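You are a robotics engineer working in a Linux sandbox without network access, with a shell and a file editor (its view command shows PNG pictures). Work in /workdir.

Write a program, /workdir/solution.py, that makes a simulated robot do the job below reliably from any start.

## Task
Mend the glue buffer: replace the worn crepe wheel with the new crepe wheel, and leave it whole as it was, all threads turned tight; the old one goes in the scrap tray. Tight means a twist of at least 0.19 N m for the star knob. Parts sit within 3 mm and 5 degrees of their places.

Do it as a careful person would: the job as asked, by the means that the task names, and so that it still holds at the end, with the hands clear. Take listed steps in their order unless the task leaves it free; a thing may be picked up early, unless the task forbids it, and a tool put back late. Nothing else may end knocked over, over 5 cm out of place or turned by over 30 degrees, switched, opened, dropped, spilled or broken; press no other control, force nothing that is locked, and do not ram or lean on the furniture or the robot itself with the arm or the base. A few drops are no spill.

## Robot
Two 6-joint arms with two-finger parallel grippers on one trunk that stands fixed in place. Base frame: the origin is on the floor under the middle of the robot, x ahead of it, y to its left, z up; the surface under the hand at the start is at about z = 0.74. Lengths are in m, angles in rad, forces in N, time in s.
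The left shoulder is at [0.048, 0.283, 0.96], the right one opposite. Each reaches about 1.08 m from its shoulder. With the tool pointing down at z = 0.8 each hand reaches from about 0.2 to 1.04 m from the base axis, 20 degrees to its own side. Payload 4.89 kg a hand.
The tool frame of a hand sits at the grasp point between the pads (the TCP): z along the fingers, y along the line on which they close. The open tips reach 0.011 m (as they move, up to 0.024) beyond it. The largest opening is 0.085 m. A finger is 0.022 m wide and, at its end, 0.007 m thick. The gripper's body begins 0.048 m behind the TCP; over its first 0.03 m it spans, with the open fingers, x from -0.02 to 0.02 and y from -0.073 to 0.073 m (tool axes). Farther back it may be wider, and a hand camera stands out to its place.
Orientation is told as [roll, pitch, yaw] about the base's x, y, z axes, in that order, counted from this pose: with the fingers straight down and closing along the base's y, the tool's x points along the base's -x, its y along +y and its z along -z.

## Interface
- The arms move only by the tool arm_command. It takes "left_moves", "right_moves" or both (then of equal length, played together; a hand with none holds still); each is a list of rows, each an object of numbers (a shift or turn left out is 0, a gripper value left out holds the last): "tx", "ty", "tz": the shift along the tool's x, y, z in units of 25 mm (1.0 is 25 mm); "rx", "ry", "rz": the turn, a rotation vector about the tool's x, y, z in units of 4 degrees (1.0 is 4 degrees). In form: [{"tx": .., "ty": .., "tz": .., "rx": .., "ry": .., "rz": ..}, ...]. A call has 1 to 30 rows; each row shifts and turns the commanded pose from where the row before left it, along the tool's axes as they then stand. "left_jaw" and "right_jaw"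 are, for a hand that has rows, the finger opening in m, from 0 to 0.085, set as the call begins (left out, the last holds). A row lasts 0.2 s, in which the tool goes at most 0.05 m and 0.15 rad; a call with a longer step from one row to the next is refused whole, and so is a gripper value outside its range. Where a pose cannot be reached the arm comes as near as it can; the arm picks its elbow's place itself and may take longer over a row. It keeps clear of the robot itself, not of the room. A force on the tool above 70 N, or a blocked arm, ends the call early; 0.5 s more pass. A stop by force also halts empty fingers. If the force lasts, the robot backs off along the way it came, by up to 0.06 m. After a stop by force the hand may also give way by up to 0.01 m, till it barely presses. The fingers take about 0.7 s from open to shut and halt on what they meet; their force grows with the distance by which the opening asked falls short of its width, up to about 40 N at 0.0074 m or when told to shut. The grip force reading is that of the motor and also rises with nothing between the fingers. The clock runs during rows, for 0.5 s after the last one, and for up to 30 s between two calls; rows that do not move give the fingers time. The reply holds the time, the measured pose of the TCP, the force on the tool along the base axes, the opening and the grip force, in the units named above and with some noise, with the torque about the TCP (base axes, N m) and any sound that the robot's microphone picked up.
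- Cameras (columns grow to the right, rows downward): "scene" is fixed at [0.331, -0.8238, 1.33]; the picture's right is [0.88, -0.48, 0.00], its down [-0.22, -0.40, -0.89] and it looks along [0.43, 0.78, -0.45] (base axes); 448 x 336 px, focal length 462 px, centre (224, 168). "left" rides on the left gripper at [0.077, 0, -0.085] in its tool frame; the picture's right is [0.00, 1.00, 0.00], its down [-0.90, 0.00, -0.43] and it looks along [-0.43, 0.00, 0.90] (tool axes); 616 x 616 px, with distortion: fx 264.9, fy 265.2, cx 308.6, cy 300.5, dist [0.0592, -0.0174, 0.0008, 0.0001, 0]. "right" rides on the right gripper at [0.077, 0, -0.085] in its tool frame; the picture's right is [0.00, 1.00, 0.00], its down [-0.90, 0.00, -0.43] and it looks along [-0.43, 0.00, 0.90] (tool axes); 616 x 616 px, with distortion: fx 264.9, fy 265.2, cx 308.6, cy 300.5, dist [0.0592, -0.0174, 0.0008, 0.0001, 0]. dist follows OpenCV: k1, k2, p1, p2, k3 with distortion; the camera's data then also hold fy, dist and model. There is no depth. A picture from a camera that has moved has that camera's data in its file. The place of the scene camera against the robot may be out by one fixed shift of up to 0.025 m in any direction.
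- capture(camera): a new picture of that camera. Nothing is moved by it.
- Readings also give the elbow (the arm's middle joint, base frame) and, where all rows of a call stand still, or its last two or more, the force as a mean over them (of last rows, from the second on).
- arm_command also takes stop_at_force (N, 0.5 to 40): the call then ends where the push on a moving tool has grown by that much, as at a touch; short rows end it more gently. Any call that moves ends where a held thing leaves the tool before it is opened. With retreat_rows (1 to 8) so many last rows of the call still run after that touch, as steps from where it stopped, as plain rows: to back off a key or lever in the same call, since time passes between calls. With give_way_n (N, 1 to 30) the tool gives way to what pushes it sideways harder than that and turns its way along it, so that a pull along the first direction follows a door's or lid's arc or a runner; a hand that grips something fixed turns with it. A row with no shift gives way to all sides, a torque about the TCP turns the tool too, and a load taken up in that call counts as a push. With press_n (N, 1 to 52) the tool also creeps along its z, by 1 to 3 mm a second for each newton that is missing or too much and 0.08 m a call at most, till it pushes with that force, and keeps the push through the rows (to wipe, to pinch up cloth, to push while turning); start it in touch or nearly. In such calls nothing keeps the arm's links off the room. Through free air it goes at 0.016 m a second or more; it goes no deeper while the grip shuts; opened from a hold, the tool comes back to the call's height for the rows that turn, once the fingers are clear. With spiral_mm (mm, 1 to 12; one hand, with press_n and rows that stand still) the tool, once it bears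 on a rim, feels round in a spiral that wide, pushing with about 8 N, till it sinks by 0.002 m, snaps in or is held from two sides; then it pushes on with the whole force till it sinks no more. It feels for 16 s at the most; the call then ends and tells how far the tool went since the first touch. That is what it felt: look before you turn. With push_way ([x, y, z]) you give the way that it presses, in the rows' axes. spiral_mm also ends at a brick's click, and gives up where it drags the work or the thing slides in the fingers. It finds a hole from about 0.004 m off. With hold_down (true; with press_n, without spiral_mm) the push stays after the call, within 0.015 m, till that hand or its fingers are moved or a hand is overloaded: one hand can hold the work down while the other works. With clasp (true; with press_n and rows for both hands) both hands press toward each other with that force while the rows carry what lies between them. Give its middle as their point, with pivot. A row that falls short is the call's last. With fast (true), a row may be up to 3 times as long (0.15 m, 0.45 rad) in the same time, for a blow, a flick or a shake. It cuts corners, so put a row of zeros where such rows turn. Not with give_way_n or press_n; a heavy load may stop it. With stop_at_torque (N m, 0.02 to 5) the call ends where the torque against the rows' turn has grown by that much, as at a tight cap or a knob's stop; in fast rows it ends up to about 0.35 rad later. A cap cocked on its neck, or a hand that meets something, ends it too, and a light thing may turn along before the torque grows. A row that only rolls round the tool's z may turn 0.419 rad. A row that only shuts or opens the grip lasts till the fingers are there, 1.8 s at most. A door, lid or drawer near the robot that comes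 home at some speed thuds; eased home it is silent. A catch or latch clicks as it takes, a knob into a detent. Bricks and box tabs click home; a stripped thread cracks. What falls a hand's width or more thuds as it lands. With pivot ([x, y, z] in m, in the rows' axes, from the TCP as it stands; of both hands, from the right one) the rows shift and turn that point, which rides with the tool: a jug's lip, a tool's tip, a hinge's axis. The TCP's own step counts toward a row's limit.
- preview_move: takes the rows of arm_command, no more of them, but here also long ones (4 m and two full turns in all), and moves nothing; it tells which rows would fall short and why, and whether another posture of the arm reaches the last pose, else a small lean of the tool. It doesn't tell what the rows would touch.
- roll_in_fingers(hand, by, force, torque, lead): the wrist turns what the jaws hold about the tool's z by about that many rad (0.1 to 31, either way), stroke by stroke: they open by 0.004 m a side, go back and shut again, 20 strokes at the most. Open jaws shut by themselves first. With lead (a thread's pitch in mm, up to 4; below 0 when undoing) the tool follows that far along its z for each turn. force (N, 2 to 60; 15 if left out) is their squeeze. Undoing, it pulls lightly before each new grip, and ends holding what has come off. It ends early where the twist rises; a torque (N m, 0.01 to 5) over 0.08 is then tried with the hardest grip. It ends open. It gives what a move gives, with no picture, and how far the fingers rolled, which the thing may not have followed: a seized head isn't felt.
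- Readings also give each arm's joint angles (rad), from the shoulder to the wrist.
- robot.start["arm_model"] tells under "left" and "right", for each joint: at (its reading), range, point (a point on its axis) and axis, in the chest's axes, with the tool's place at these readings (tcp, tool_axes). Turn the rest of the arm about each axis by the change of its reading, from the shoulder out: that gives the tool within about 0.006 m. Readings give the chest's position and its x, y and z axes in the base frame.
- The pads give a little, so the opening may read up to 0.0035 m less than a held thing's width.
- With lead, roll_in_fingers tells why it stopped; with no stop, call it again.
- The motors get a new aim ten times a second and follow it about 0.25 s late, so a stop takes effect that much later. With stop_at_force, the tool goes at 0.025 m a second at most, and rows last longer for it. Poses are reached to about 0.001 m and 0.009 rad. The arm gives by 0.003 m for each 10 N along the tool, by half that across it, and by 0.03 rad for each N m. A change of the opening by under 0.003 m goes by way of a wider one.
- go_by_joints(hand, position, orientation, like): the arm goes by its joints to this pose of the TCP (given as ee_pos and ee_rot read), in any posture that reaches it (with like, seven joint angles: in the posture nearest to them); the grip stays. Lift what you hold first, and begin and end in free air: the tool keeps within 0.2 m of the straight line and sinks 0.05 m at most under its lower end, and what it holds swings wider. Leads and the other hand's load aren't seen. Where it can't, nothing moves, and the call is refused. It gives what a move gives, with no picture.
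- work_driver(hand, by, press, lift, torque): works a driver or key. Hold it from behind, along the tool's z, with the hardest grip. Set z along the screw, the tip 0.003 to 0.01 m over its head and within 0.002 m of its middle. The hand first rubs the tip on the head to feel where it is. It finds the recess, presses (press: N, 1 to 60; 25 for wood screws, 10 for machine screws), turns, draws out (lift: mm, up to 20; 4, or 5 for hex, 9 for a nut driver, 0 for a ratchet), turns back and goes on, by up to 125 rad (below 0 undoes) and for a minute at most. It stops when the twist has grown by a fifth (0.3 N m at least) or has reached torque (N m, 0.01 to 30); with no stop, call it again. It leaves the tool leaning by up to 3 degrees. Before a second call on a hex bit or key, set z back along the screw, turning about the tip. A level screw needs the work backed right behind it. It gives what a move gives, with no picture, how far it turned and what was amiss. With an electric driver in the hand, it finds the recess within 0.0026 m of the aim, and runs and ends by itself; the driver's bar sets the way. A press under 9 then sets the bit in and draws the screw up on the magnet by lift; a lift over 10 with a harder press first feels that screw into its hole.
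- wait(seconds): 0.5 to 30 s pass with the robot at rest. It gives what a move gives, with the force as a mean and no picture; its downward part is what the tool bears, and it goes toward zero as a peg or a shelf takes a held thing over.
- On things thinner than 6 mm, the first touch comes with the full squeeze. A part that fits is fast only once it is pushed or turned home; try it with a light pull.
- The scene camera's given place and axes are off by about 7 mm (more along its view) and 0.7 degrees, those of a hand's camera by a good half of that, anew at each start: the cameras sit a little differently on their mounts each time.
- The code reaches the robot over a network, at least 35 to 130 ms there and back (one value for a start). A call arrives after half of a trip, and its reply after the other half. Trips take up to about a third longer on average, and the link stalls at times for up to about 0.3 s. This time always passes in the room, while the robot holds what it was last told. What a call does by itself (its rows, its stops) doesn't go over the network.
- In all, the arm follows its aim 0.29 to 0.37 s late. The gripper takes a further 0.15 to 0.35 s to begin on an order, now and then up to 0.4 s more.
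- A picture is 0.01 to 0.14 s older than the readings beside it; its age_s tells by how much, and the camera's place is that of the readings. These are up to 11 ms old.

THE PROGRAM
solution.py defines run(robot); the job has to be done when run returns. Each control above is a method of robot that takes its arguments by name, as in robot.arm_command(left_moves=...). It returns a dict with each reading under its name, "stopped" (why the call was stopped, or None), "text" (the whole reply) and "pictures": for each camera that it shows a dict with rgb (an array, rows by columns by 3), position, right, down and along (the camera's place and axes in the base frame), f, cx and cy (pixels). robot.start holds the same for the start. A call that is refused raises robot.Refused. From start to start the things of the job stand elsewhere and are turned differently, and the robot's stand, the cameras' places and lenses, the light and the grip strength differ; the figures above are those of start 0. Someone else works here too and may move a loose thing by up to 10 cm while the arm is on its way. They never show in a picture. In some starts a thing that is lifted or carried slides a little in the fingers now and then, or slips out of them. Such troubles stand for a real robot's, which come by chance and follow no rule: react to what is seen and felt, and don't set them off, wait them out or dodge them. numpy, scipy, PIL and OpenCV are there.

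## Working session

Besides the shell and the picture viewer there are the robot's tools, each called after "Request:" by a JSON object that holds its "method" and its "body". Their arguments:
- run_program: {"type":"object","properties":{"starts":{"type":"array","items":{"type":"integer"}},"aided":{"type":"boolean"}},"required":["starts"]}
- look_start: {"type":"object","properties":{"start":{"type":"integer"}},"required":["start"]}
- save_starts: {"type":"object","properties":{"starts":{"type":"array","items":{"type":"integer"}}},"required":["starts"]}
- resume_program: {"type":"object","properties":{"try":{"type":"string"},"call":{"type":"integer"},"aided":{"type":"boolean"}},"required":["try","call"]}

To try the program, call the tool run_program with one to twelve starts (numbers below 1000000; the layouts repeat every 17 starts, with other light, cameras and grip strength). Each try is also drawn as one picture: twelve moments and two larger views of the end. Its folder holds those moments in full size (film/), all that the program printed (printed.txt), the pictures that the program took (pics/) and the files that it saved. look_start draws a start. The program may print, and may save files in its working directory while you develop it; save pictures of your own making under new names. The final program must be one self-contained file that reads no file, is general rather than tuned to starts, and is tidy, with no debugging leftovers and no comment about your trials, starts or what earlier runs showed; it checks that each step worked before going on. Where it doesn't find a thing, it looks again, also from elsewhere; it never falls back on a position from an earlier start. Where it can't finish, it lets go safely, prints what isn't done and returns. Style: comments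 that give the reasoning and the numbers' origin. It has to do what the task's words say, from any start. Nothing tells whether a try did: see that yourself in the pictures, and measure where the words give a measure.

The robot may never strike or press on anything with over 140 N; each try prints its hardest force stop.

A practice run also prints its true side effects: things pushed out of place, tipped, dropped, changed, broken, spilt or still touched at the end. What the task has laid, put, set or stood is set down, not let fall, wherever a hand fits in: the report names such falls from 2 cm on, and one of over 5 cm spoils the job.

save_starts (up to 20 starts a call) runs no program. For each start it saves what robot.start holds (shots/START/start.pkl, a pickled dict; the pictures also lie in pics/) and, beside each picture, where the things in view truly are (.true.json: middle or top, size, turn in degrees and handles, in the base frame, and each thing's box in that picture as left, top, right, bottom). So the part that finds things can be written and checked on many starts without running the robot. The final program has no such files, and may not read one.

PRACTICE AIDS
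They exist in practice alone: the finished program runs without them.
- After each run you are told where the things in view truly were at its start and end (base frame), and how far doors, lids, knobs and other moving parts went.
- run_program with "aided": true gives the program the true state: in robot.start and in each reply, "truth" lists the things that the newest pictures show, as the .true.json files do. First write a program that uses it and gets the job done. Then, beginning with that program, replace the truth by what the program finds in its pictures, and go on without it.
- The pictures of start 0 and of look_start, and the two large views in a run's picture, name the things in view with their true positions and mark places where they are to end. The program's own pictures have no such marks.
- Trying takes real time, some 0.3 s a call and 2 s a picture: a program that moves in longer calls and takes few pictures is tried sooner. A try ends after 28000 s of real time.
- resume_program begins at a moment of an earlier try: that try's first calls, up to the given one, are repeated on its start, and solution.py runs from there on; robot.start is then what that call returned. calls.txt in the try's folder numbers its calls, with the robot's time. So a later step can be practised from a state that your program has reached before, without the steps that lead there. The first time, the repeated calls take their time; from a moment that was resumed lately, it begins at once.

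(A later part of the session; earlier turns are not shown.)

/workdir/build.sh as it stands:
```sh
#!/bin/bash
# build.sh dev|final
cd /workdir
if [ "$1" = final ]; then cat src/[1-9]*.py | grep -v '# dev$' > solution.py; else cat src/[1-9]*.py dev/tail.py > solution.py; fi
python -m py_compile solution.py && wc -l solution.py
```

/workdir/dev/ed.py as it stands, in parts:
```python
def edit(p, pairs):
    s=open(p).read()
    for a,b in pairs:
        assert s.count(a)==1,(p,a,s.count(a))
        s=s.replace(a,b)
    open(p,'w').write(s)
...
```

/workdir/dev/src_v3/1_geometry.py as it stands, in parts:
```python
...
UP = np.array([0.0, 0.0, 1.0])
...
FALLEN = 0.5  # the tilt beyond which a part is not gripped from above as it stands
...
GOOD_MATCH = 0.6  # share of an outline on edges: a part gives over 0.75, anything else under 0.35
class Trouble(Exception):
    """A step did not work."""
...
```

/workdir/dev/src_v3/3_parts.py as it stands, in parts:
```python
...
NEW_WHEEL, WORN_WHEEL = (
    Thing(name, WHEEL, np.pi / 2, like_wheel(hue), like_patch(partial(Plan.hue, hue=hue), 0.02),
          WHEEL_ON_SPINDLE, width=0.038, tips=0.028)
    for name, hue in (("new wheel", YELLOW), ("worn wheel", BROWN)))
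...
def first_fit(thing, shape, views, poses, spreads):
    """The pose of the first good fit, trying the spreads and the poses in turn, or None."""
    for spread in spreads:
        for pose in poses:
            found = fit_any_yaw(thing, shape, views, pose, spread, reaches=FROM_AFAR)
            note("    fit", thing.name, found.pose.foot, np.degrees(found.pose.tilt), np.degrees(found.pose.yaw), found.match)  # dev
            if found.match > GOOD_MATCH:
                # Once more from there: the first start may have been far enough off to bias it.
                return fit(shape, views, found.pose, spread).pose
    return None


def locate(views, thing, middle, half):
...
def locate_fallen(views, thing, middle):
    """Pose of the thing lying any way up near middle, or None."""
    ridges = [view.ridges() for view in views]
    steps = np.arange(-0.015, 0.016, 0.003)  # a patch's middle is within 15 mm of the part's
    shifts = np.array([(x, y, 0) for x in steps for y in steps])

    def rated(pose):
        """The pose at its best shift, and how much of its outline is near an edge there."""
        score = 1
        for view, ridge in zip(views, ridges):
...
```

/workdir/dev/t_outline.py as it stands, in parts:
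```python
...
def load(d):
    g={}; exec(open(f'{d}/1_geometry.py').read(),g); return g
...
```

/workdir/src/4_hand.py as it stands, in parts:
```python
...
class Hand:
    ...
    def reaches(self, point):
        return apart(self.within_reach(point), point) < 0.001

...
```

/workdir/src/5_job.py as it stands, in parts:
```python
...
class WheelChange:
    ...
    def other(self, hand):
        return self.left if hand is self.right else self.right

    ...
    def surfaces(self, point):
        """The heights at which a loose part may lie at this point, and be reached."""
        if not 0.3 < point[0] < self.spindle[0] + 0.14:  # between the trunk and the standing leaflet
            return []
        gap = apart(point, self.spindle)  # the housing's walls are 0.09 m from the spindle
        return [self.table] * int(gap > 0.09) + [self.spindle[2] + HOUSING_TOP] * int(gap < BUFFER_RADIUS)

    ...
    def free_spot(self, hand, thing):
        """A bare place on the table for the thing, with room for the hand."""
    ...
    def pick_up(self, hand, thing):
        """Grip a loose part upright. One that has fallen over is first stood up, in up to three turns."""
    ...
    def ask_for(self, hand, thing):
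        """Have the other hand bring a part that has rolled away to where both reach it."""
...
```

```bash
cd /workdir && sed -n 1,330p src/5_job.py
```

```text
# ---------------------------------------------------------------- the job

# Stances for calibrating a camera on a target, as (yaw from the arm's azimuth, height over the
# knob's top, step along the heading, lean). Opposite yaws part the camera's shift from the
# target's place; different heights and leans part the camera's turn from its shift.
CALIBRATION_STANCES = [(0, 0.09, -0.02, 0.1), (0, 0.035, -0.03, 0.35), (0, 0.035, 0, 0),
                       (1.75, 0.04, 0.06, 0), (2.4, 0.035, 0, 0),
                       (-1.75, 0.04, 0.06, 0), (-2.4, 0.035, 0, 0)]

# Places from which a hand's camera overlooks the bench, 0.39 m above it.
LOOKOUTS = {"right": [(0.64, -0.12), (0.52, -0.30), (0.52, 0.02), (0.72, -0.28), (0.40, -0.12)],
            "left": [(0.64, 0.20), (0.52, 0.05), (0.70, 0.36), (0.48, 0.32), (0.45, -0.08)]}

# Where the parts are laid aside if there is room, from the spindle: in front of the buffer,
# and the worn wheel to the left, where both hands reach it.
ASIDE = {STAR_KNOB: (-0.21, -0.06), STEEL_FLANGE: (-0.21, 0.0),
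         WORN_WHEEL: (-0.21, 0.16), NEW_WHEEL: (-0.21, -0.16)}

# Ways in which a part may have slid between the pads: along the tool's x, along its z, and
# turned about its y. A fit reaches about 3 mm and 0.1 rad from each.
SLIDES = [(x, z, turn) for turn in (0, 0.18, -0.18) for z in (0, 0.005, 0.01) for x in (0, 0.005, -0.005)]
SLIDES += [(0, 0, way * turn) for turn in (0.36, 0.54, 0.72, 0.9) for way in (1, -1)]

# The outer corners of camera, gripper and wrist, in the tool's axes.
HAND_CORNERS = np.array([(0.09, 0, -0.085), (0, 0.08, -0.15), (0, -0.08, -0.15), (0, 0.08, -0.3), (0, -0.08, -0.3)])

ATTEMPTS = 8  # of each step; a part that has to be stood up can slip again meanwhile


class WheelChange:
    def __init__(self, robot):
        self.places = {}
        self.right, self.left = Hand(robot, "right", self.places), Hand(robot, "left", self.places)
        self.table = TABLE_GUESS
        self.spindle = None  # middle of the collar, on which the wheel sits
        self.shaft_yaw = None
        self.attempt = 0  # of the step at hand

    # ------------------------------------------------------------ getting about

    @property
    def knob_top(self):
        return self.table + COLLAR + WHOLE_STACK.height

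    def clear_height(self, hand):
        """TCP height at which fingers and load pass 15 mm above the knob's place."""
        return self.knob_top + 0.015 + (hand.grasp.foot[2] if hand.held else 0.024)

    def travel(self, hand, point, axes, jaw=None):
        """Up, across and down, so that nothing is swept off the bench."""
        level = self.clear_height(hand)
        if apart(hand.aim, point) > 0.02:
            if hand.aim[2] < level - 0.005:
                hand.move(hand.within_reach(at_height(hand.aim, level)))
            if point[2] < level - 0.005:
                hand.move(hand.within_reach(at_height(point, level)), axes, jaw)
                if hand.feel(point + 0.003 * UP, 8, stride=0.01):
                    raise Trouble(f"something is in the {hand.side} hand's way")
        hand.move(point, axes, jaw)

    def carry(self, hand, goal, axes):
        """Lift the held part and bring it over goal, turning the tool to these axes.

        It goes low over the table and high only across the buffer, so that a part that
        slips has a short fall onto level ground.
        """
        low = self.table + 0.055  # clears a wheel (40 mm), even after sliding by 10 mm
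        high = self.knob_top + 0.01
        via, turned, last = [], hand.aim_axes, None
        for place in np.linspace(hand.held_base, goal, 100):
            level = high if apart(place, self.spindle) < BUFFER_RADIUS + 0.06 else low  # a wheel has 0.042
            if level != last:
                via += [hand.tool_for(at_height(place, z), turned) for z in (last, level) if z]
            turned, last = axes if level == low else turned, level
        hand.move(*hand.tool_for(at_height(goal, last), axes), via=via)

    def other(self, hand):
        return self.left if hand is self.right else self.right

    def park(self, hand):
        rest = np.array([0.42, hand.base[1], self.table + 0.55])
        if np.linalg.norm(hand.aim - rest) > 0.02:
            self.travel(hand, rest, pointing_down(0), OPEN)

    def look_from(self, hand, point, axes):
        self.park(self.other(hand))  # all work begins with a look, so the arms keep out of each other's way
        self.travel(hand, hand.within_reach(point), axes, OPEN)
        return hand.look()

    def overlook(self, hand):
        """Pictures of the whole bench, from one lookout after the other."""
        for x, y in LOOKOUTS[hand.side]:
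            yield self.look_from(hand, np.array([x, y, self.table + 0.39]), pointing_down(0, 0.1))

    def two_views(self, hand, point):
        """Pictures of a place from nearly straight above and from aside, which tell heights."""
        above, views = at_height(point, self.knob_top + 0.04), []
        for turn, step in ((-1.6, 0.05), (0, 0)):
            yaw = hand.azimuth(point) + turn
            views.append(self.look_from(hand, above + step * heading(yaw), pointing_down(yaw)))
        return views

    def room(self, point, axes):
        """How far the hand would keep from the buffer and the other parts; 30 mm are plenty."""
        gaps = [apart(corner, self.spindle) - BUFFER_RADIUS for corner in point + HAND_CORNERS @ axes.T]
        fingers = point + 0.06 * axes[:, 1], point - 0.06 * axes[:, 1]
        gaps += [apart(finger, foot) - 0.03 for finger in fingers for foot in self.places.values()
                 if apart(foot, point) > 0.03]
        return min(*gaps, 0.03)

    def roomy_yaw(self, hand, point, axes_at=pointing_down):
        """The yaw with the most room. Given a choice, each attempt comes from another side."""
        middle, liked = hand.azimuth(point), (0, 1.3, -0.7, 0.7, -1.3)[self.attempt % 5]
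        return middle + max(np.radians(np.arange(-120, 121, 15)),
                            key=lambda turn: self.room(point, axes_at(middle + turn)) - 0.003 * abs(turn - liked))

    # ------------------------------------------------------------ finding things

    def calibrate(self, hand, thing, foot):
        """Find how the camera sits on its mount, from views round a thing. Returns its pose, or None."""
        top = UP * thing.shape.height
        views, pixels = [], []
        for turn, height, step, lean in CALIBRATION_STANCES:
            yaw = hand.azimuth(foot) + turn
            stance = at_height(foot, self.knob_top + height) + step * heading(yaw)
            view = self.look_from(hand, stance, pointing_down(yaw, lean))
            places = candidates(view, thing.upright, foot, 0.07)
            if places:
                views.append(view)
                pixels.append(view.project(places[0] + top))
            elif not views:
                return None
        if len(views) < 5:
            return None

        def misses(x):
            seen = [view.project(foot + top + x[6:], x[:6]) for view in views]
            return np.r_[np.ravel(np.subtract(seen, pixels)), x[:6] / MOUNT_SPREAD]

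        rough = least_squares(misses, np.zeros(9), x_scale=1e-3, loss="soft_l1").x
        hand.camera.mount = rough[:6]
        found = fit_any_yaw(thing, thing.shape, views, Pose.upright(foot + rough[6:]), UPRIGHT,
                            with_mount=True, reaches=(6, 5, 4, 3, 3, 2, 2, 1.5, 1.5))
        note("calibrated", hand.side, found.mount * 1000, found.pose.foot, found.match)  # dev
        # The poorest of seven views sees less than a single good one.
        if found.match < GOOD_MATCH - 0.15:
            hand.camera.mount = np.zeros(6)
            return None
        hand.camera.mount = found.mount
        return found.pose

    def find_spindle(self):
        hand = self.right
        for view in self.overlook(hand):
            for foot in candidates(view, like_stack, at_height(hand.tcp, self.table + COLLAR), 0.35):
                pose = self.calibrate(hand, STACK, foot)
                if pose:
                    self.spindle, self.table = pose.foot, pose.foot[2] - COLLAR
                    self.places.update(dict.fromkeys((STAR_KNOB, STEEL_FLANGE, WORN_WHEEL), pose.foot))
                    return
        raise Trouble("the buffer's spindle was not found")

    def calibrate_left(self):
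        """Done now, the left hand can help from the outset. The worn wheel gives it a second chance."""
        self.calibrate(self.left, STACK, self.spindle)

    def surfaces(self, point):
        """The heights at which a loose part may lie at this point, and be reached."""
        if not 0.3 < point[0] < self.spindle[0] + 0.14:  # between the trunk and the standing leaflet
            return []
        gap = apart(point, self.spindle)  # the housing's walls are 0.09 m from the spindle
        return [self.table] * int(gap > 0.09) + [self.spindle[2] + HOUSING_TOP] * int(gap < BUFFER_RADIUS)

    def sight(self, hand, thing):
        """Places where the thing may be: first its last one, then anywhere on the bench."""
        if thing in self.places:
            yield from [at_height(self.places[thing], z) for z in self.surfaces(self.places[thing])]
        visited = []
        for view in self.overlook(hand):
            areas = (at_height(hand.tcp, self.table), 0.35, 4), (self.spindle + HOUSING_TOP * UP, 0.11, 2)
            rated = [entry for likeness in (thing.upright, thing.fallen) for area in areas
                     for entry in rated_places(view, likeness, *area)]
            for place, rating in sorted(rated, key=lambda entry: -entry[1]):
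                new = all(np.linalg.norm(place - foot) > 0.03 for foot in visited)
                if new and rating > 0.35 and place[2] in self.surfaces(place):  # a part rates 0.4 or more
                    visited.append(place)
                    yield place

    def find(self, hand, thing):
        """Pose of a loose part. If the hand reaches it, it is seen from just above, and the hand stays there."""
        for base in self.sight(hand, thing):
            views = self.two_views(hand, base)
            pose = locate(views, thing, base, 0.13) or locate_fallen(views, thing, base)
            # Look again after every approach: someone may move the part meanwhile.
            for _ in range(4):
                if pose is None:
                    break
                base = thing.shape.base(pose)
                if not hand.reaches(base + 0.11 * UP):
                    self.places[thing] = base
                    return pose
                # At 0.11 m the fingers clear the buffer's housing, and a wheel on its edge.
                low = pose.tilt <= FALLEN and apart(base, self.spindle) > BUFFER_RADIUS + 0.07
                hover = base + (thing.shape.height + 0.04 if low else 0.11) * UP
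                close = self.look_from(hand, hover, pointing_down(self.roomy_yaw(hand, base)))
                if pose.tilt > FALLEN:
                    pose = first_fit(thing, thing.shape, [views[0], close], [pose], [ANYHOW])
                else:
                    pose = locate([close], thing, pose.foot, 0.05) or locate([close], thing, pose.foot, 0.13)
                if pose and apart(thing.shape.base(pose), base) < 0.015:
                    self.places[thing] = thing.shape.base(pose)
                    return pose
        raise Trouble(f"the {thing.name} was not found")

    def on_spindle(self, thing):
        """Pose of the part if it is anywhere along the spindle, else None."""
        poses = [Pose.upright(self.spindle + z * UP) for z in np.arange(thing.seat, STUD_TOP + 0.004, 0.006)]
        pose = first_fit(thing, thing.mounted, self.two_views(self.right, self.spindle), poses, (UPRIGHT, LOOSE))
        note("on spindle", thing.name, pose and [(pose.foot - self.seat(thing)) * 1000, np.degrees(pose.yaw), np.degrees(pose.tilt)])  # dev
        return pose

    def free_spot(self, hand, thing):
        """A bare place on the table for the thing, with room for the hand."""
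        wish = at_height(self.spindle[:2] + ASIDE[thing], self.table)
        view = self.look_from(hand, wish + 0.33 * UP, pointing_down(0))
        plan = Plan(view, wish, 0.3, self.table, 0.002)
        bare = np.pad(plan.plain() & plan.hue(GREY), 1).astype(np.uint8)
        room = cv2.distanceTransform(bare, cv2.DIST_L2, 5)[1:-1, 1:-1] * plan.cell
        for foot in self.places.values():  # the steel flange hardly shows on the table
            room = np.minimum(room, np.linalg.norm(plan.points - foot, axis=2) - 0.03)
        merit = 5 * np.minimum(room, 0.09) - np.linalg.norm(plan.points - wish, axis=2)
        best = np.unravel_index(merit.argmax(), merit.shape)
        note("free spot", plan.points[best], room[best])  # dev
        if room[best] < 0.055:  # a wheel's radius, and what the hand may be off
            raise Trouble("there is no free place on the table")
        return plan.points[best]

    def check_grasp(self, hand):
        """See how the part sits in the fingers now; it may have slid. Returns whether it was seen."""
        thing, expected = hand.held, hand.held_pose
        pads, poses = hand.tcp + hand.axes[:, 2] * (tip_reach(hand.span) - 0.006), []
        for x, z, turn in SLIDES:
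            swing = turn_by(turn * hand.axes[:, 1])
            foot = pads + swing @ (expected.foot - pads) + hand.axes @ [x, 0, z]
            poses.append(Pose(foot, swing @ expected.axes))
        pose = first_fit(thing, thing.shape, [hand.look()], poses, [LOOSE])
        note("in hand", thing.name, pose and [(pose.foot - expected.foot) @ hand.axes * 1000, np.degrees(turn_of(pose.axes @ expected.axes.T) @ hand.axes), pose.foot])  # dev
        if pose:
            hand.note_grasp(pose)
        return pose is not None

    # ------------------------------------------------------------ picking and placing

    def take_hold(self, hand, thing, pose, yaw):
        """Come down round the part, along its axis, and shut the fingers on it."""
        up = pose.axes[:, 2]
        axes = turn_by(np.cross(UP, up)) @ pointing_down(yaw)
        self.travel(hand, pose.foot + (thing.shape.height + 0.03) * up, axes, thing.width + 0.02)
        if hand.feel(pose.foot + (thing.tips + tip_reach(thing.width)) * up, 8):
            raise Trouble(f"the fingers met something on their way to the {thing.name}")
        hand.grip(thing, pose, thing.width)

    def take_fallen(self, hand, thing, pose):
        """Grip a part that has fallen over across its widest drum, the camera on its top's side."""
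        profile, bottom, top = thing.shape.drums[0]
        width, axis = 2 * np.hypot(*profile.T).mean(), pose.axes[:, 2]
        middle = pose.foot + axis * (bottom + top) / 2
        # Held at up to 150 degrees to the fingers, the part can be set down on its edge.
        least_lean = pose.tilt - np.radians(150)
        if least_lean > 0.25:  # face down, it can be taken from any side
            yaw, lean = self.roomy_yaw(hand, middle, lambda yaw: pointing_down(yaw, 0.5)), 0.5
        else:
            azimuth = hand.azimuth(middle)
            yaw = azimuth + np.clip(wrap(np.arctan2(-axis[1], -axis[0]) - azimuth), -2.9, 2.9)  # the wrist's range
            lean = max(np.maximum([0, 0.4, -0.4], least_lean), key=lambda lean: self.room(middle, pointing_down(yaw, lean)))
        axes = pointing_down(yaw, lean)
        # The tips go 8 mm past the middle, if that leaves their corners 2 mm above the ground.
        tips = middle + 0.008 * axes[:, 2]
        tips[2] = max(tips[2], thing.shape.base(pose)[2] + 0.002 + 0.011 * abs(np.sin(lean)))
        tcp = tips - tip_reach(width) * axes[:, 2]
        # A wheel's rim all but fills the opening: fingers that come in over its curve centre it.
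        outside = tcp + 0.03 * (np.cos(pose.tilt) * heading(yaw) + np.sin(pose.tilt) * UP)
        self.travel(hand, outside + 0.05 * UP, axes, min(width + 0.02, OPEN))
        if hand.feel(outside, 8) or hand.feel(tcp, 8):
            raise Trouble(f"the fingers met something on their way to the {thing.name}")
        hand.grip(thing, pose, width)

    def pick_up(self, hand, thing):
        """Grip a loose part upright. One that has fallen over is first stood up, in up to three turns."""
        for _ in range(4):
            pose = self.find(hand, thing)
            if not hand.reaches(self.places[thing] + 0.11 * UP):
                self.ask_for(hand, thing)
            elif pose.tilt > FALLEN:
                spot = self.free_spot(hand, thing)
                self.take_fallen(hand, thing, pose)
                self.set_down(hand, spot)
            else:
                return self.take_hold(hand, thing, pose, yaw_of(hand.aim_axes @ FINGERS_DOWN))
        raise Trouble(f"the {thing.name} does not stay upright")

    def ask_for(self, hand, thing):
        """Have the other hand bring a part that has rolled away to where both reach it."""
        helper = self.other(hand)
        if not helper.reaches(self.places[thing] + 0.11 * UP):
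            raise Trouble(f"the {thing.name} is out of reach")
        spot = self.free_spot(helper, WORN_WHEEL)
        self.pick_up(helper, thing)
        self.set_down(helper, spot)

    def set_down(self, hand, base):
        """Stand the held part on a surface, letting go only once it touches."""
        yaw = self.roomy_yaw(hand, base, hand.righted)
        self.carry(hand, base, pointing_down(yaw))
        seen = self.check_grasp(hand)
        # At 45 mm the part is still above whatever may have been put there.
        hand.move(*hand.tool_for(base + 0.045 * UP, hand.righted(yaw)))
        touched = hand.feel(hand.aim - 0.055 * UP, 4, stride=0.003)
        note("set down", hand.held.name, touched, (hand.held_base - base) * 1000, np.degrees(hand.held_pose.tilt))  # dev
        if not touched or (seen and hand.held_base[2] > base[2] + 0.009):  # the thinnest part has 12 mm
            raise Trouble(f"the {hand.held.name} met no level ground")
        hand.release()
        hand.move(hand.aim + 0.05 * UP, pointing_down(yaw))  # leaning, the hand could come too near its own arm

    # ------------------------------------------------------------ work at the spindle

    def seat(self, thing):
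        return self.spindle + thing.seat * UP
```

```bash
cd /workdir && sed -n 331,800p src/5_job.py
```

```text
    def held_height(self):
        """Of the part in the right hand, above the collar."""
        return self.right.held_pose.foot[2] - self.spindle[2]

    def grip_knob(self, height, turn):
        """Grip the knob anew, height above its seat, with the wrist turned from its middle."""
        hand = self.right
        middle = hand.azimuth(self.spindle)
        foot = self.seat(STAR_KNOB) + height * UP
        hand.release()
        hand.roll(wrap(yaw_of(hand.aim_axes @ FINGERS_DOWN) - middle) - turn)
        hand.move(foot + (STAR_KNOB.tips + tip_reach(STAR_KNOB.width)) * UP, pointing_down(middle + turn))
        hand.grip(STAR_KNOB, Pose.upright(foot), STAR_KNOB.width)

    def knob_is_free(self):
        """Pull by 4 mm: a thread holds the hand back with some 7 N, a free knob follows."""
        hand = self.right
        before = hand.tcp[2]
        hand.play([(-0.004 * UP, np.zeros(3)), STILL, STILL])
        free = hand.tcp[2] - before > 0.002
        hand.play([(0.004 * UP, np.zeros(3))])
        return free

    def unscrew_knob(self, height):
        """Undo the knob, which stands height above its seat, till it comes away."""
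        hand = self.right
        pose = Pose.upright(self.seat(STAR_KNOB) + height * UP)
        self.take_hold(hand, STAR_KNOB, pose, hand.azimuth(self.spindle) - STROKE / 2)
        for _ in range(14):  # the thread has eight strokes
            hand.roll(-STROKE, -FEED)
            height = min(height + FEED, THREAD_LENGTH)
            if height > THREAD_LENGTH - 2 * FEED and self.knob_is_free():
                return
            self.grip_knob(height, -STROKE / 2)
        raise Trouble("the star knob does not come off")

    def lift_off(self):
        """Draw the held part straight up to the end of the stud, feeling whether it sticks."""
        hand = self.right
        for _ in range(4):
            rise = STUD_TOP - 0.001 - self.held_height()
            if rise < 0.001 or not hand.feel(hand.aim + rise * UP, 12, stride=0.005):
                return
        raise Trouble(f"the {hand.held.name} sticks on the spindle")

    def fetch(self, thing):
        """Get the part into the right hand, from the spindle or from wherever else it is."""
        hand = self.right
        near_spindle = thing in self.places and apart(self.places[thing], self.spindle) < 0.05
        pose = self.on_spindle(thing) if near_spindle else None
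        if pose is None:
            return self.pick_up(hand, thing)
        if thing is WORN_WHEEL and self.shaft_yaw is None:
            self.shaft_yaw = pose.yaw  # its square bore shows better than the bare shaft will
        if thing is STAR_KNOB:
            self.unscrew_knob(pose.foot[2] - self.seat(thing)[2])
        else:
            self.take_hold(hand, thing, pose, hand.azimuth(self.spindle))
        return self.lift_off()

    def take_off(self, thing):
        spot = self.free_spot(self.right, thing)
        self.fetch(thing)
        self.set_down(self.right, spot)

    def lower_onto_spindle(self, rim, goal):
        """Thread the held part over the spindle: it enters at rim and ends at goal, above the collar."""
        hand, thing = self.right, self.right.held

        def push(force):
            way = self.held_height() - goal + 0.004  # 4 mm beyond home, to build up the force
            hand.feel(hand.aim - way * UP, force, stride=0.003)
            note("pushed", thing.name, force, (self.held_height() - goal) * 1000)  # dev

        # The square bore has 0.05 rad of play either way.
        for twist in (0, 0.045, -0.045):
            self.carry(hand, hand.held_base, hand.aim_axes)
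            if not self.check_grasp(hand):
                raise Trouble(f"the {thing.name} sits badly in the fingers")
            yaw = hand.azimuth(self.spindle)
            if thing is NEW_WHEEL:
                yaw += wrap(self.shaft_yaw - yaw_of(pointing_down(yaw) @ hand.grasp.axes), thing.period) + twist
            self.carry(hand, self.spindle, hand.righted(yaw))
            hand.move(*hand.tool_for(self.spindle + (STUD_TOP + 0.01) * UP, hand.righted(yaw)))
            push(5)
            if self.held_height() > rim - 0.002:
                hand.play([STILL] * 5, press_n=10, spiral_mm=3)
                note("spiral", thing.name, (self.held_height() - goal) * 1000)  # dev
            if goal + 0.0015 < self.held_height() < rim - 0.002:  # on, but rubbing
                push(15)
            if self.held_height() > goal + 0.002:
                self.check_grasp(hand)  # it may be home all the same, having slid
            if self.held_height() < goal + 0.003:
                return
            self.lift_off()
        raise Trouble(f"the {thing.name} does not go on")

    def check_seat(self, thing):
        """Of the 3 mm and 5 degrees allowed, 1 mm and 2.4 degrees are left for the camera's error."""
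        pose = self.on_spindle(thing)
        if pose is None or np.linalg.norm(pose.foot - self.seat(thing)) > 0.002 or pose.tilt > 0.045:
            raise Trouble(f"the {thing.name} is not on its seat")

    def put_on(self, thing):
        self.fetch(thing)
        self.lower_onto_spindle(SHAFT_TOP if thing is NEW_WHEEL else STUD_TOP, thing.seat)
        self.right.release()
        self.check_seat(thing)

    def run_knob_down(self):
        """Start the knob on its thread, and turn it till it meets the flange."""
        hand = self.right
        for _ in range(3):
            self.grip_knob(THREAD_LENGTH, STROKE / 2)
            hand.roll(STROKE, FEED + 0.001, 0.25, stop_at_torque=0.12)  # 1 mm more presses with 3 N
            if not self.knob_is_free():
                break
        else:
            raise Trouble("the star knob's thread did not take")
        height = THREAD_LENGTH - FEED
        for _ in range(12):
            self.grip_knob(height, STROKE / 2)
            # The running thread takes 0.05 N m.
            if not hand.roll(STROKE, FEED, 0.25, stop_at_torque=0.12):
                height = max(height - FEED, 0)
            elif height < 0.003:
                return
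        raise Trouble("the star knob does not run down its thread")

    def tighten_knob(self):
        """Turn on in steps of 2 degrees, which add some 0.04 N m each."""
        hand = self.right
        self.grip_knob(0, STROKE / 2)
        twists = [0, 0]
        for _ in range(45):  # enough for the fingers to ride over one lobe and catch again
            hand.roll(0.035)
            twists.append(hand.reading("torque")[2])
            if np.mean(twists[-3:]) > TIGHT:
                return
        raise Trouble("the star knob does not get tight")

    def screw_on_knob(self):
        self.fetch(STAR_KNOB)
        self.lower_onto_spindle(STUD_TOP, STAR_KNOB.seat + THREAD_LENGTH)
        self.run_knob_down()
        self.tighten_knob()
        self.right.release()
        self.check_seat(STAR_KNOB)

    # ------------------------------------------------------------ the scrap tray

    def sight_tray(self):
        for view in self.overlook(self.left):
            floor, _ = locate_tray(view, at_height(self.left.tcp, self.table))
            if floor is not None:
                return floor
        raise Trouble("the scrap tray was not found")

    def find_tray(self, floor):
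        """The middle of the tray's floor, seen from above, and the picture."""
        hand = self.left
        for turn in (1.6, -1.6, 1.6, 0.8):
            # A step past the tray keeps the fingers out of the view; sideways, it costs no reach.
            yaw = hand.azimuth(floor) + turn
            view = self.look_from(hand, floor + 0.24 * UP + 0.06 * heading(yaw), pointing_down(yaw))
            seen, whole = locate_tray(view, at_height(floor, self.table))
            if whole and apart(seen, floor) < 0.04:
                return seen, view
            floor = self.sight_tray() if seen is None else seen
        raise Trouble("the scrap tray cannot be seen whole")

    def scrap_worn_wheel(self):
        hand = self.left
        if not hand.camera.mount.any():
            if not any(self.calibrate(hand, WORN_WHEEL, foot) for foot in self.sight(hand, WORN_WHEEL)):
                raise Trouble("the worn wheel was not found")
        floor, _ = self.find_tray(self.sight_tray())
        self.pick_up(hand, WORN_WHEEL)
        self.set_down(hand, floor)
        floor, view = self.find_tray(floor)
        if not locate([view], WORN_WHEEL, floor, 0.03):  # the tray leaves it 25 mm of room a side
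            raise Trouble("the worn wheel is not in the tray")

    # ------------------------------------------------------------ the whole job

    def let_go(self, hand):
        """After a mishap: stand a held part down where it is safe, and rise with the hand empty."""
        for last_resort in (False, False, True):
            try:
                if hand.held:
                    foot = hand.held_pose.foot
                    threaded = apart(foot, self.spindle) < 0.006 and foot[2] < self.spindle[2] + STUD_TOP - 0.002
                    if threaded or last_resort:
                        hand.feel(at_height(hand.aim, self.table), 5)  # straight down till it touches
                    else:
                        self.set_down(hand, self.free_spot(hand, hand.held))
                hand.release()
                level = max(hand.aim[2], self.clear_height(hand))
                return hand.move(hand.within_reach(at_height(hand.aim, level)))
            except Trouble as trouble:
                print(f"While letting go, {trouble}.")
                note("TROUBLE letting go", trouble)  # dev

    def persist(self, step, *arguments):
        """Try a step till it works. Each attempt finds its part anew. Returns whether it did."""
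        for self.attempt in range(ATTEMPTS):
            try:
                step(*arguments)
                return True
            except Trouble as trouble:
                print(f"Attempt {self.attempt + 1}: {trouble}.")
                note("TROUBLE", trouble)  # dev
                for hand in (self.left, self.right):
                    self.let_go(hand)
        return False

    def work(self):
        steps = [("find the spindle", self.find_spindle),
                 ("calibrate the left camera", self.calibrate_left),
                 ("take off the star knob", self.take_off, STAR_KNOB),
                 ("take off the flange", self.take_off, STEEL_FLANGE),
                 ("take off the worn wheel", self.take_off, WORN_WHEEL),
                 ("fit the new wheel", self.put_on, NEW_WHEEL),
                 ("fit the flange", self.put_on, STEEL_FLANGE),
                 ("screw the star knob tight", self.screw_on_knob)]
        while steps and self.persist(*steps[0][1:]):
            del steps[0]
        undone = [step[0] for step in steps]
        if "take off the worn wheel" in undone or not self.persist(self.scrap_worn_wheel):
            undone.append("put the worn wheel in the scrap tray")
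        for hand in (self.left, self.right):
            if not self.persist(self.park, hand):
                undone.append(f"take the {hand.side} hand away")
        print("Not done: " + "; ".join(undone) + "." if undone else "The wheel is changed.")


def run(robot):
    WheelChange(robot).work()
```

```bash
cd /workdir && cp -r src dev/src_v4 && cat > /tmp/e.py <<'EOF'
exec(open('dev/ed.py').read())
edit('src/3_parts.py', [
('''        if found.match > GOOD_MATCH:
            return found.pose
    return None


def locate_tray''', '''        # Free to lie any way, a wrong shape gets a better match; an upright one is another part.
        if found.match > GOOD_MATCH + 0.08 and found.pose.tilt > FALLEN:
            return found.pose
    return None


def locate_tray'''),
('''    """Pose of the thing lying any way up near middle, or None."""''', '''    """Pose of the thing lying on its side or upside down near middle, or None."""'''),
])
edit('src/5_job.py', [
('''        """Pose of a loose part. If the hand reaches it, it is seen from just above, and the hand stays there."""''',
 '''        """Pose of a loose part as seen from just above, where the hand stays. None if it is not within reach."""'''),
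('''                if pose is None:
                    break
                base = thing.shape.base(pose)
                if not hand.reaches(base + 0.11 * UP):
                    self.places[thing] = base
                    return pose
''', '''                if pose is None or not self.surfaces(pose.foot):
                    break
                base = thing.shape.base(pose)
                if not hand.reaches(base + 0.11 * UP):
                    self.places[thing] = base
                    return None
'''),
('''        raise Trouble(f"the {thing.name} was not found")

    def on_spindle''', '''        return None

    def on_spindle'''),
('''    def pick_up(self, hand, thing):''', '''    def pick_up(self, hand, thing, alone=False):'''),
('''            if not hand.reaches(self.places[thing] + 0.11 * UP):
                self.ask_for(hand, thing)
''', '''            if pose is None and alone:
                raise Trouble(f"the {thing.name} was not found within reach")
            if pose is None:
                self.ask_for(hand, thing)
'''),
('''        """Have the other hand bring a part that has rolled away to where both reach it."""
        helper = self.other(hand)
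        if not helper.reaches(self.places[thing] + 0.11 * UP):
            raise Trouble(f"the {thing.name} is out of reach")
        spot = self.free_spot(helper, WORN_WHEEL)
        self.pick_up(helper, thing)
''', '''        """Have the other hand seek a part that has rolled away, and bring it to where both reach it."""
        helper = self.other(hand)
        spot = self.free_spot(helper, WORN_WHEEL)
        self.pick_up(helper, thing, alone=True)
'''),
])
EOF
python /tmp/e.py && ./build.sh dev && cat dev/exp_far.py && cat dev/exp_mishap.py && ls shots | head -30 && cat dev/tail.py
```

```text
1373 solution.py

# ======== practice only: the left hand lays a part beyond the right hand's reach ========
_put_on, _screw = WheelChange.put_on, WheelChange.screw_on_knob
_DONE = set()
def _far(self, thing):
    if thing in _DONE or thing is NEW_WHEEL: return
    _DONE.add(thing)
    rng = np.random.default_rng(int(1e5 * abs(self.spindle[0] + self.spindle[1] * 7)) + len(_DONE))
    old = ASIDE[thing]
    ASIDE[thing] = [(0.10, 0.2), (0.5 - self.spindle[0], 0.42 - self.spindle[1]), (0.62 - self.spindle[0], 0.5 - self.spindle[1])][rng.integers(3)]
    spot = self.free_spot(self.left, thing); ASIDE[thing] = old
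    was = self.places[thing]
    self.pick_up(self.left, thing); self.set_down(self.left, spot)
    self.places[thing] = was
    print('moved', thing.name, spot.round(3)); note('MOVED', thing.name, spot)
def _p(self, thing): _far(self, thing); _put_on(self, thing)
def _s(self): _far(self, STAR_KNOB); _screw(self)
WheelChange.put_on, WheelChange.screw_on_knob = _p, _s

# ======== practice only: let a part go over the buffer, to exercise the recovery ========
_carry = WheelChange.carry; _PLAN = {}
def _carry2(self, hand, goal, axes):
    if not _PLAN:
        rng = _PLAN['rng'] = np.random.default_rng(int(1e5 * abs(self.spindle[0] + self.spindle[1] * 7)) + SEED)
        _PLAN['todo'] = [CROSSINGS[k] for k in rng.choice(len(CROSSINGS), DROPS, replace=False)]
    rng, here = _PLAN['rng'], hand.held_base
    out = apart(here, self.spindle) < 0.02
    key = (hand.held, out)
    if key in _PLAN['todo'] and apart(goal, here) > 0.1 and (out or apart(goal, self.spindle) < 0.02):
        _PLAN['todo'].remove(key); thing = hand.held
        way = at_height((goal if out else here) - self.spindle, 0); way /= np.linalg.norm(way)
        r = rng.uniform(0.02, 0.07) if thing is STAR_KNOB else rng.uniform(.07, .09) if thing is STEEL_FLANGE else rng.uniform(.07, .10)
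        _carry(self, hand, self.spindle + r * way, hand.aim_axes)
        self.places[thing] = hand.held_base; hand.held = None
        hand.play([((0.03 if out else -0.01) * way @ hand.aim_axes, np.zeros(3))] * 2 + [STILL] * 4, jaw=hand.span + 0.01)
        note('LET GO', thing.name, 'out' if out else 'in', r)
        raise Trouble(f'(practice) the {thing.name} was let go')
    return _carry(self, hand, goal, axes)
WheelChange.carry = _carry2
CROSSINGS = [(STAR_KNOB, True), (STEEL_FLANGE, True), (WORN_WHEEL, True), (NEW_WHEEL, False), (STEEL_FLANGE, False), (STAR_KNOB, False)]
SEED, DROPS = 3, 2
0
1
10
11
12
13
14
15
16
2
3
4
5
6
7
8
9


# ======== development harness (not part of the final program) ========
import pickle, traceback
np.set_printoptions(precision=4, suppress=True, linewidth=220, legacy='1.25')
_LOG = open('log.txt', 'w'); _REC = []; _STATE = {'n': 0, 'truth': None}
def _fmt(a):
    if isinstance(a, (float, np.floating)): return f'{a:.3f}'
    if isinstance(a, (list, tuple)): return '[' + ' '.join(_fmt(x) for x in a) + ']'
    return str(a)
def note(*a):
    _LOG.write(' '.join(_fmt(x) for x in a) + '\n'); _LOG.flush()
def note_call(h, n, opt):
    r = h.reply; s = h.side
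    ex = {k: v for k, v in r.items() if not k.startswith(('left', 'right', 'chest')) and k not in ('text', 'stopped', 'clock', 'truth', 'pictures', 'stops so far')}
    note(f"  #{_STATE['n']} t{r['clock']} {s[0]} n{n}", {k.split('_')[-1]: round(v, 3) for k, v in opt.items()} or '', r[s + '_ee_pos'], 'e', np.round((h.tcp - h.aim) * 1000, 1), r[s + '_ee_rot'], 'F', np.array(r.get(s + '_mean force', r[s + '_force'])), 'T', r[s + '_torque'][2], 'w', round(h.opening * 1000, 1), (r['stopped'] or '').split('): ')[-1][:150], {k[:40]: v for k, v in ex.items() if not k.startswith('stopped')} or '')
class _Robot:
    def __init__(s, r): s.r = r; s.start = r.start; s.Refused = r.Refused; s.last = r.start
    def __getattr__(s, name):
        def call(**k):
            rep = getattr(s.r, name)(**k); _STATE['n'] += 1
            if name == 'capture':
                T = [t for t in rep.get('truth', []) if ('centre' in t or 'top' in t) and not t['name'].startswith(('felt', 'leaf'))]
                note(f"  #{_STATE['n']} capture", *[f"| {t['name'].split()[0]} {t.get('centre', t.get('top'))} y{t['yaw']} t{t.get('tilt', '')}" for t in T])
                _REC.append(dict(n=_STATE['n'], side=k['camera'], pic={a: b for a, b in rep['pictures'][k['camera']].items() if a != 'rgb'}, truth=T,
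                                 reply={a: b for a, b in s.last.items() if a not in ('pictures', 'truth')}, where=[f.name for f in traceback.extract_stack()[-8:-1]], **_info(k['camera'])))
            else: s.last = rep
            return rep
        return call
_JOB = []
def _info(side):
    j = _JOB[0]; h = getattr(j, side, j.right)
    return dict(mount=h.camera.mount.copy(), white=h.camera.white, cplace=h.camera.place, caxes=h.camera.axes, held=h.held and h.held.name, grasp=h.grasp and (h.grasp.foot.copy(), h.grasp.axes.copy()), spindle=j.spindle, table=j.table)
_init = WheelChange.__init__
def _init2(s, robot): _init(s, robot); _JOB.append(s)
WheelChange.__init__ = _init2
_run = run
def run(robot):
    try: _run(_Robot(robot))
    except Exception:
        note(traceback.format_exc()); print(traceback.format_exc()[-600:])
    pickle.dump(_REC, open('rec.pkl', 'wb'))
```

```bash
cd /workdir && python - <<'EOF'
import json,glob,os
for d in sorted(glob.glob('shots/*'), key=lambda s:int(s.split('/')[-1]) if s.split('/')[-1].isdigit() else -1):
    fs=glob.glob(d+'/**/*.true.json',recursive=True)
    things={}
    for f in fs:
        t=json.load(open(f))
        items=t if isinstance(t,list) else t.get('things',t)
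        for it in items:
            if isinstance(it,dict):
                things[it.get('name')]=it.get('middle') or it.get('top')
    print(d, {k:[round(x,2) for x in v] for k,v in things.items() if v and any(w in k for w in ('new','knob','tray','leaf'))})
EOF
```

```text
shots/0 {}
shots/1 {'scrap tray': [0.63, 0.2, 0.74]}
shots/2 {'scrap tray': [0.85, 0.26, 0.74]}
shots/3 {}
shots/4 {'scrap tray': [0.85, 0.21, 0.74]}
shots/5 {'scrap tray': [0.78, 0.39, 0.74]}
shots/6 {'scrap tray': [0.65, 0.32, 0.74]}
shots/7 {'scrap tray': [0.79, 0.35, 0.74]}
shots/8 {'scrap tray': [0.9, 0.29, 0.74]}
shots/9 {'scrap tray': [0.81, 0.19, 0.74]}
shots/10 {'scrap tray': [0.78, 0.29, 0.74]}
shots/11 {'scrap tray': [0.63, 0.2, 0.74]}
shots/12 {'scrap tray': [0.89, 0.21, 0.74]}
shots/13 {'scrap tray': [0.7, 0.38, 0.74]}
shots/14 {}
shots/15 {'scrap tray': [0.84, 0.33, 0.74]}
shots/16 {}
```

```bash
cd /workdir && python - <<'EOF'
import json,glob,os
for k in range(17):
    d=f'shots/{k}'
    fs=glob.glob(d+'/**/*.true.json',recursive=True)
    things={}
    for f in fs:
        t=json.load(open(f))
        items=t if isinstance(t,list) else t.get('things',t)
        for it in items:
            if isinstance(it,dict):
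                things[it.get('name')]=it.get('centre') or it.get('middle') or it.get('top')
    if k==0: print(things)
    g=lambda w:[v for kk,v in things.items() if w in kk and v]
    kn=g('knob')[0]
    print(k,[round(x,2) for x in kn[:2]], 'new', [[round(a-b,2) for a,b in zip(v[:2],kn)] for v in g('new')], 'leaf', [[round(a-b,2) for a,b in zip(v[:2],kn)] for v in g('leaf')], 'felt', [[round(a-b,2) for a,b in zip(v[:2],kn)] for v in g('felt')])
EOF
```

```text
{'new crepe wheel': [0.657, -0.291, 0.76], 'steel flange': [0.7, -0.05, 0.886], 'star knob': [0.7, -0.05, 0.904], 'worn crepe wheel': [0.7, -0.05, 0.86], 'scrap tray': [0.73, 0.222, 0.757]}
0 [0.7, -0.05] new [[-0.04, -0.24]] leaf [] felt []
1 [0.65, -0.1] new [[0.02, -0.24]] leaf [] felt []
2 [0.8, 0.0] new [[-0.11, -0.25]] leaf [] felt []
3 [0.75, -0.05] new [[0.06, -0.21]] leaf [] felt []
4 [0.85, -0.1] new [[-0.04, -0.2]] leaf [] felt []
5 [0.8, 0.0] new [[-0.12, -0.2]] leaf [] felt []
6 [0.75, 0.0] new [[-0.25, -0.08]] leaf [] felt []
7 [0.75, -0.05] new [[-0.01, -0.18]] leaf [] felt []
8 [0.8, 0.0] new [[-0.01, -0.21]] leaf [] felt []
9 [0.75, -0.15] new [[-0.16, -0.28]] leaf [] felt []
10 [0.8, 0.0] new [[0.02, -0.24]] leaf [] felt []
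11 [0.7, -0.1] new [[-0.19, -0.33]] leaf [] felt []
12 [0.8, -0.1] new [[0.04, -0.22]] leaf [] felt []
13 [0.8, 0.0] new [[-0.03, -0.2]] leaf [] felt []
14 [0.75, -0.15] new [[-0.02, -0.24]] leaf [] felt []
15 [0.8, 0.0] new [[-0.15, -0.14]] leaf [] felt []
16 [0.7, 0.0] new [[-0.16, -0.16]] leaf [[0.23, -0.25]] felt [[0.03, -0.37]]
```

Request:
{"method": "look_start", "body": {"start": 3}}

```text
clock: 0.0
left_ee_pos: [0.5191, 0.2119, 1.1384]
left_ee_rot: [0.0, 0.0, 0.0]
left_force: [0.5, 0.2, 0.0]
left_torque: [0.0, 0.02, 0.01]
left_gripper_width: 0.0851
left_grasp_force: 0.1
left_joint angles: [0.157, -0.016, 0.0, 1.597, 1.583, 1.571, 0.155]
left_elbow: [0.055, 0.4136, 1.3852]
right_ee_pos: [0.4962, -0.2602, 1.1043]
right_ee_rot: [0.0, 0.0, 0.0]
right_force: [-0.1, -0.6, -0.2]
right_torque: [0.0, 0.0, -0.01]
right_gripper_width: 0.0852
right_grasp_force: 0.2
right_joint angles: [0.058, -0.106, 0.0, 1.77, 1.663, 1.571, 0.059]
right_elbow: [0.0118, -0.4146, 1.3834]
chest position: [-0.0, -0.0002, 0.9599]
chest axes: [[1.0, -0.0002, 0.0], [0.0002, 1.0, 0.0], [0.0, 0.0, 1.0]]
pictures: runs/031_start3/pics/000_scene.png, runs/031_start3/pics/000_right.png, runs/031_start3/pics/000_left.png
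```

View /workdir/runs/031_start3/pics/000_scene.png

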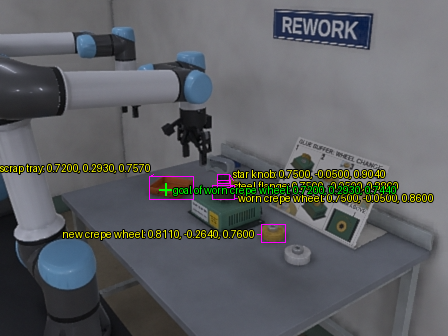

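View /workdir/runs/031_start3/pics/000_right.png

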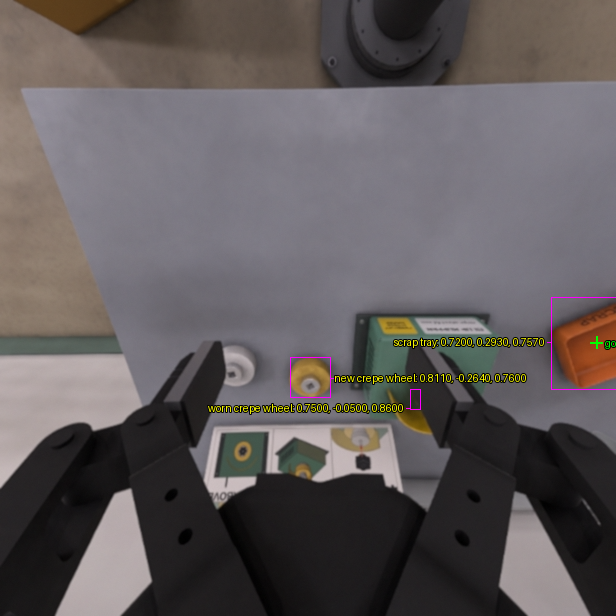

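```bash
cd /workdir && ./build.sh dev && cat dev/exp_far.py >> solution.py && python -m py_compile solution.py
```

```text
1373 solution.py
```

Request:
{"method": "run_program", "body": {"starts": [2,6,11,14], "aided": true}}

```text
start 2: the program ran to its end; ended at 1270 s after 532 calls; force stops 0; side effects: none; picture: runs/032_start2/film.png
truly, at the start (base frame, m): new crepe wheel middle [0.69, -0.248, 0.76], turned 147.0 degrees; steel flange middle [0.8, 0.0, 0.886], turned -90.0 degrees; star knob middle [0.8, 0.0, 0.904], turned -90.0 degrees; worn crepe wheel middle [0.8, 0.0, 0.86], turned -90.0 degrees; scrap tray top [0.855, 0.259, 0.744], turned -123.0 degrees
truly, at the end (base frame, m): new crepe wheel middle [0.8, -0.001, 0.86], turned 180.0 degrees; steel flange middle [0.8, -0.001, 0.886], turned -110.0 degrees; star knob middle [0.8, 0.0, 0.904], turned -15.0 degrees; worn crepe wheel middle [0.856, 0.259, 0.764], turned -62.0 degrees; scrap tray top [0.855, 0.259, 0.744], turned -123.0 degrees
moved flange [0.62 0.5  0.74]
moved star knob [0.62 0.5  0.74]
The wheel is changed.

start 6: the program ran to its end; ended at 1219 s after 522 calls; force stops 0; side effects: none; picture: runs/032_start6/film.png
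truly, at the start (base frame, m): new crepe wheel middle [0.504, -0.08, 0.76], turned -32.0 degrees; steel flange middle [0.75, 0.0, 0.886], turned -90.0 degrees; star knob middle [0.75, 0.0, 0.904], turned -90.0 degrees; worn crepe wheel middle [0.75, 0.0, 0.86], turned -90.0 degrees; scrap tray top [0.652, 0.323, 0.744], turned -59.0 degrees
truly, at the end (base frame, m): new crepe wheel middle [0.75, 0.0, 0.86], turned 0.0 degrees; steel flange middle [0.749, 0.0, 0.886], turned -81.0 degrees; star knob middle [0.75, 0.0, 0.904], turned -23.0 degrees; worn crepe wheel middle [0.653, 0.324, 0.764], turned -54.0 degrees; scrap tray top [0.652, 0.323, 0.744], turned -59.0 degrees
moved flange [0.618 0.504 0.74 ]
moved star knob [0.488 0.432 0.74 ]
The wheel is changed.

start 11: the program ran to its end; ended at 1033 s after 432 calls; force stops 0; side effects: none; picture: runs/032_start11/film.png
truly, at the start (base frame, m): new crepe wheel middle [0.51, -0.43, 0.76], turned 61.0 degrees; steel flange middle [0.7, -0.1, 0.886], turned -90.0 degrees; star knob middle [0.7, -0.1, 0.904], turned -90.0 degrees; worn crepe wheel middle [0.7, -0.1, 0.86], turned -90.0 degrees; scrap tray top [0.631, 0.195, 0.744], turned -115.0 degrees
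truly, at the end (base frame, m): new crepe wheel middle [0.7, -0.101, 0.86], turned 90.0 degrees; steel flange middle [0.7, -0.1, 0.886], turned -96.0 degrees; star knob middle [0.7, -0.1, 0.904], turned -24.0 degrees; worn crepe wheel middle [0.631, 0.195, 0.764], turned -52.0 degrees; scrap tray top [0.632, 0.195, 0.744], turned -115.0 degrees
moved flange [0.796 0.122 0.74 ]
moved star knob [0.62  0.406 0.74 ]
The wheel is changed.

start 14: the program ran to its end; ended at 899 s after 403 calls; force stops 0; side effects: none; picture: runs/032_start14/film.png
truly, at the start (base frame, m): new crepe wheel middle [0.733, -0.388, 0.76], turned 113.0 degrees; steel flange middle [0.75, -0.15, 0.886], turned -90.0 degrees; star knob middle [0.75, -0.15, 0.904], turned -90.0 degrees; worn crepe wheel middle [0.75, -0.15, 0.86], turned -90.0 degrees; scrap tray top [0.689, 0.218, 0.744], turned -113.0 degrees; scrap tray middle [0.689, 0.218, 0.757], turned -113.0 degrees
truly, at the end (base frame, m): new crepe wheel middle [0.75, -0.15, 0.86], turned 89.0 degrees; steel flange middle [0.75, -0.149, 0.886], turned -101.0 degrees; star knob middle [0.75, -0.15, 0.904], turned -10.0 degrees; worn crepe wheel middle [0.69, 0.219, 0.764], turned -49.0 degrees; scrap tray top [0.69, 0.218, 0.744], turned -113.0 degrees
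moved flange [0.85 0.07 0.74]
moved star knob [0.558 0.356 0.74 ]
The wheel is changed.
```

```bash
cd /workdir && ./build.sh dev && sed 's/^SEED, DROPS = .*/SEED, DROPS = 7, 2/' dev/exp_mishap.py >> solution.py && python -m py_compile solution.py
```

```text
1373 solution.py
```

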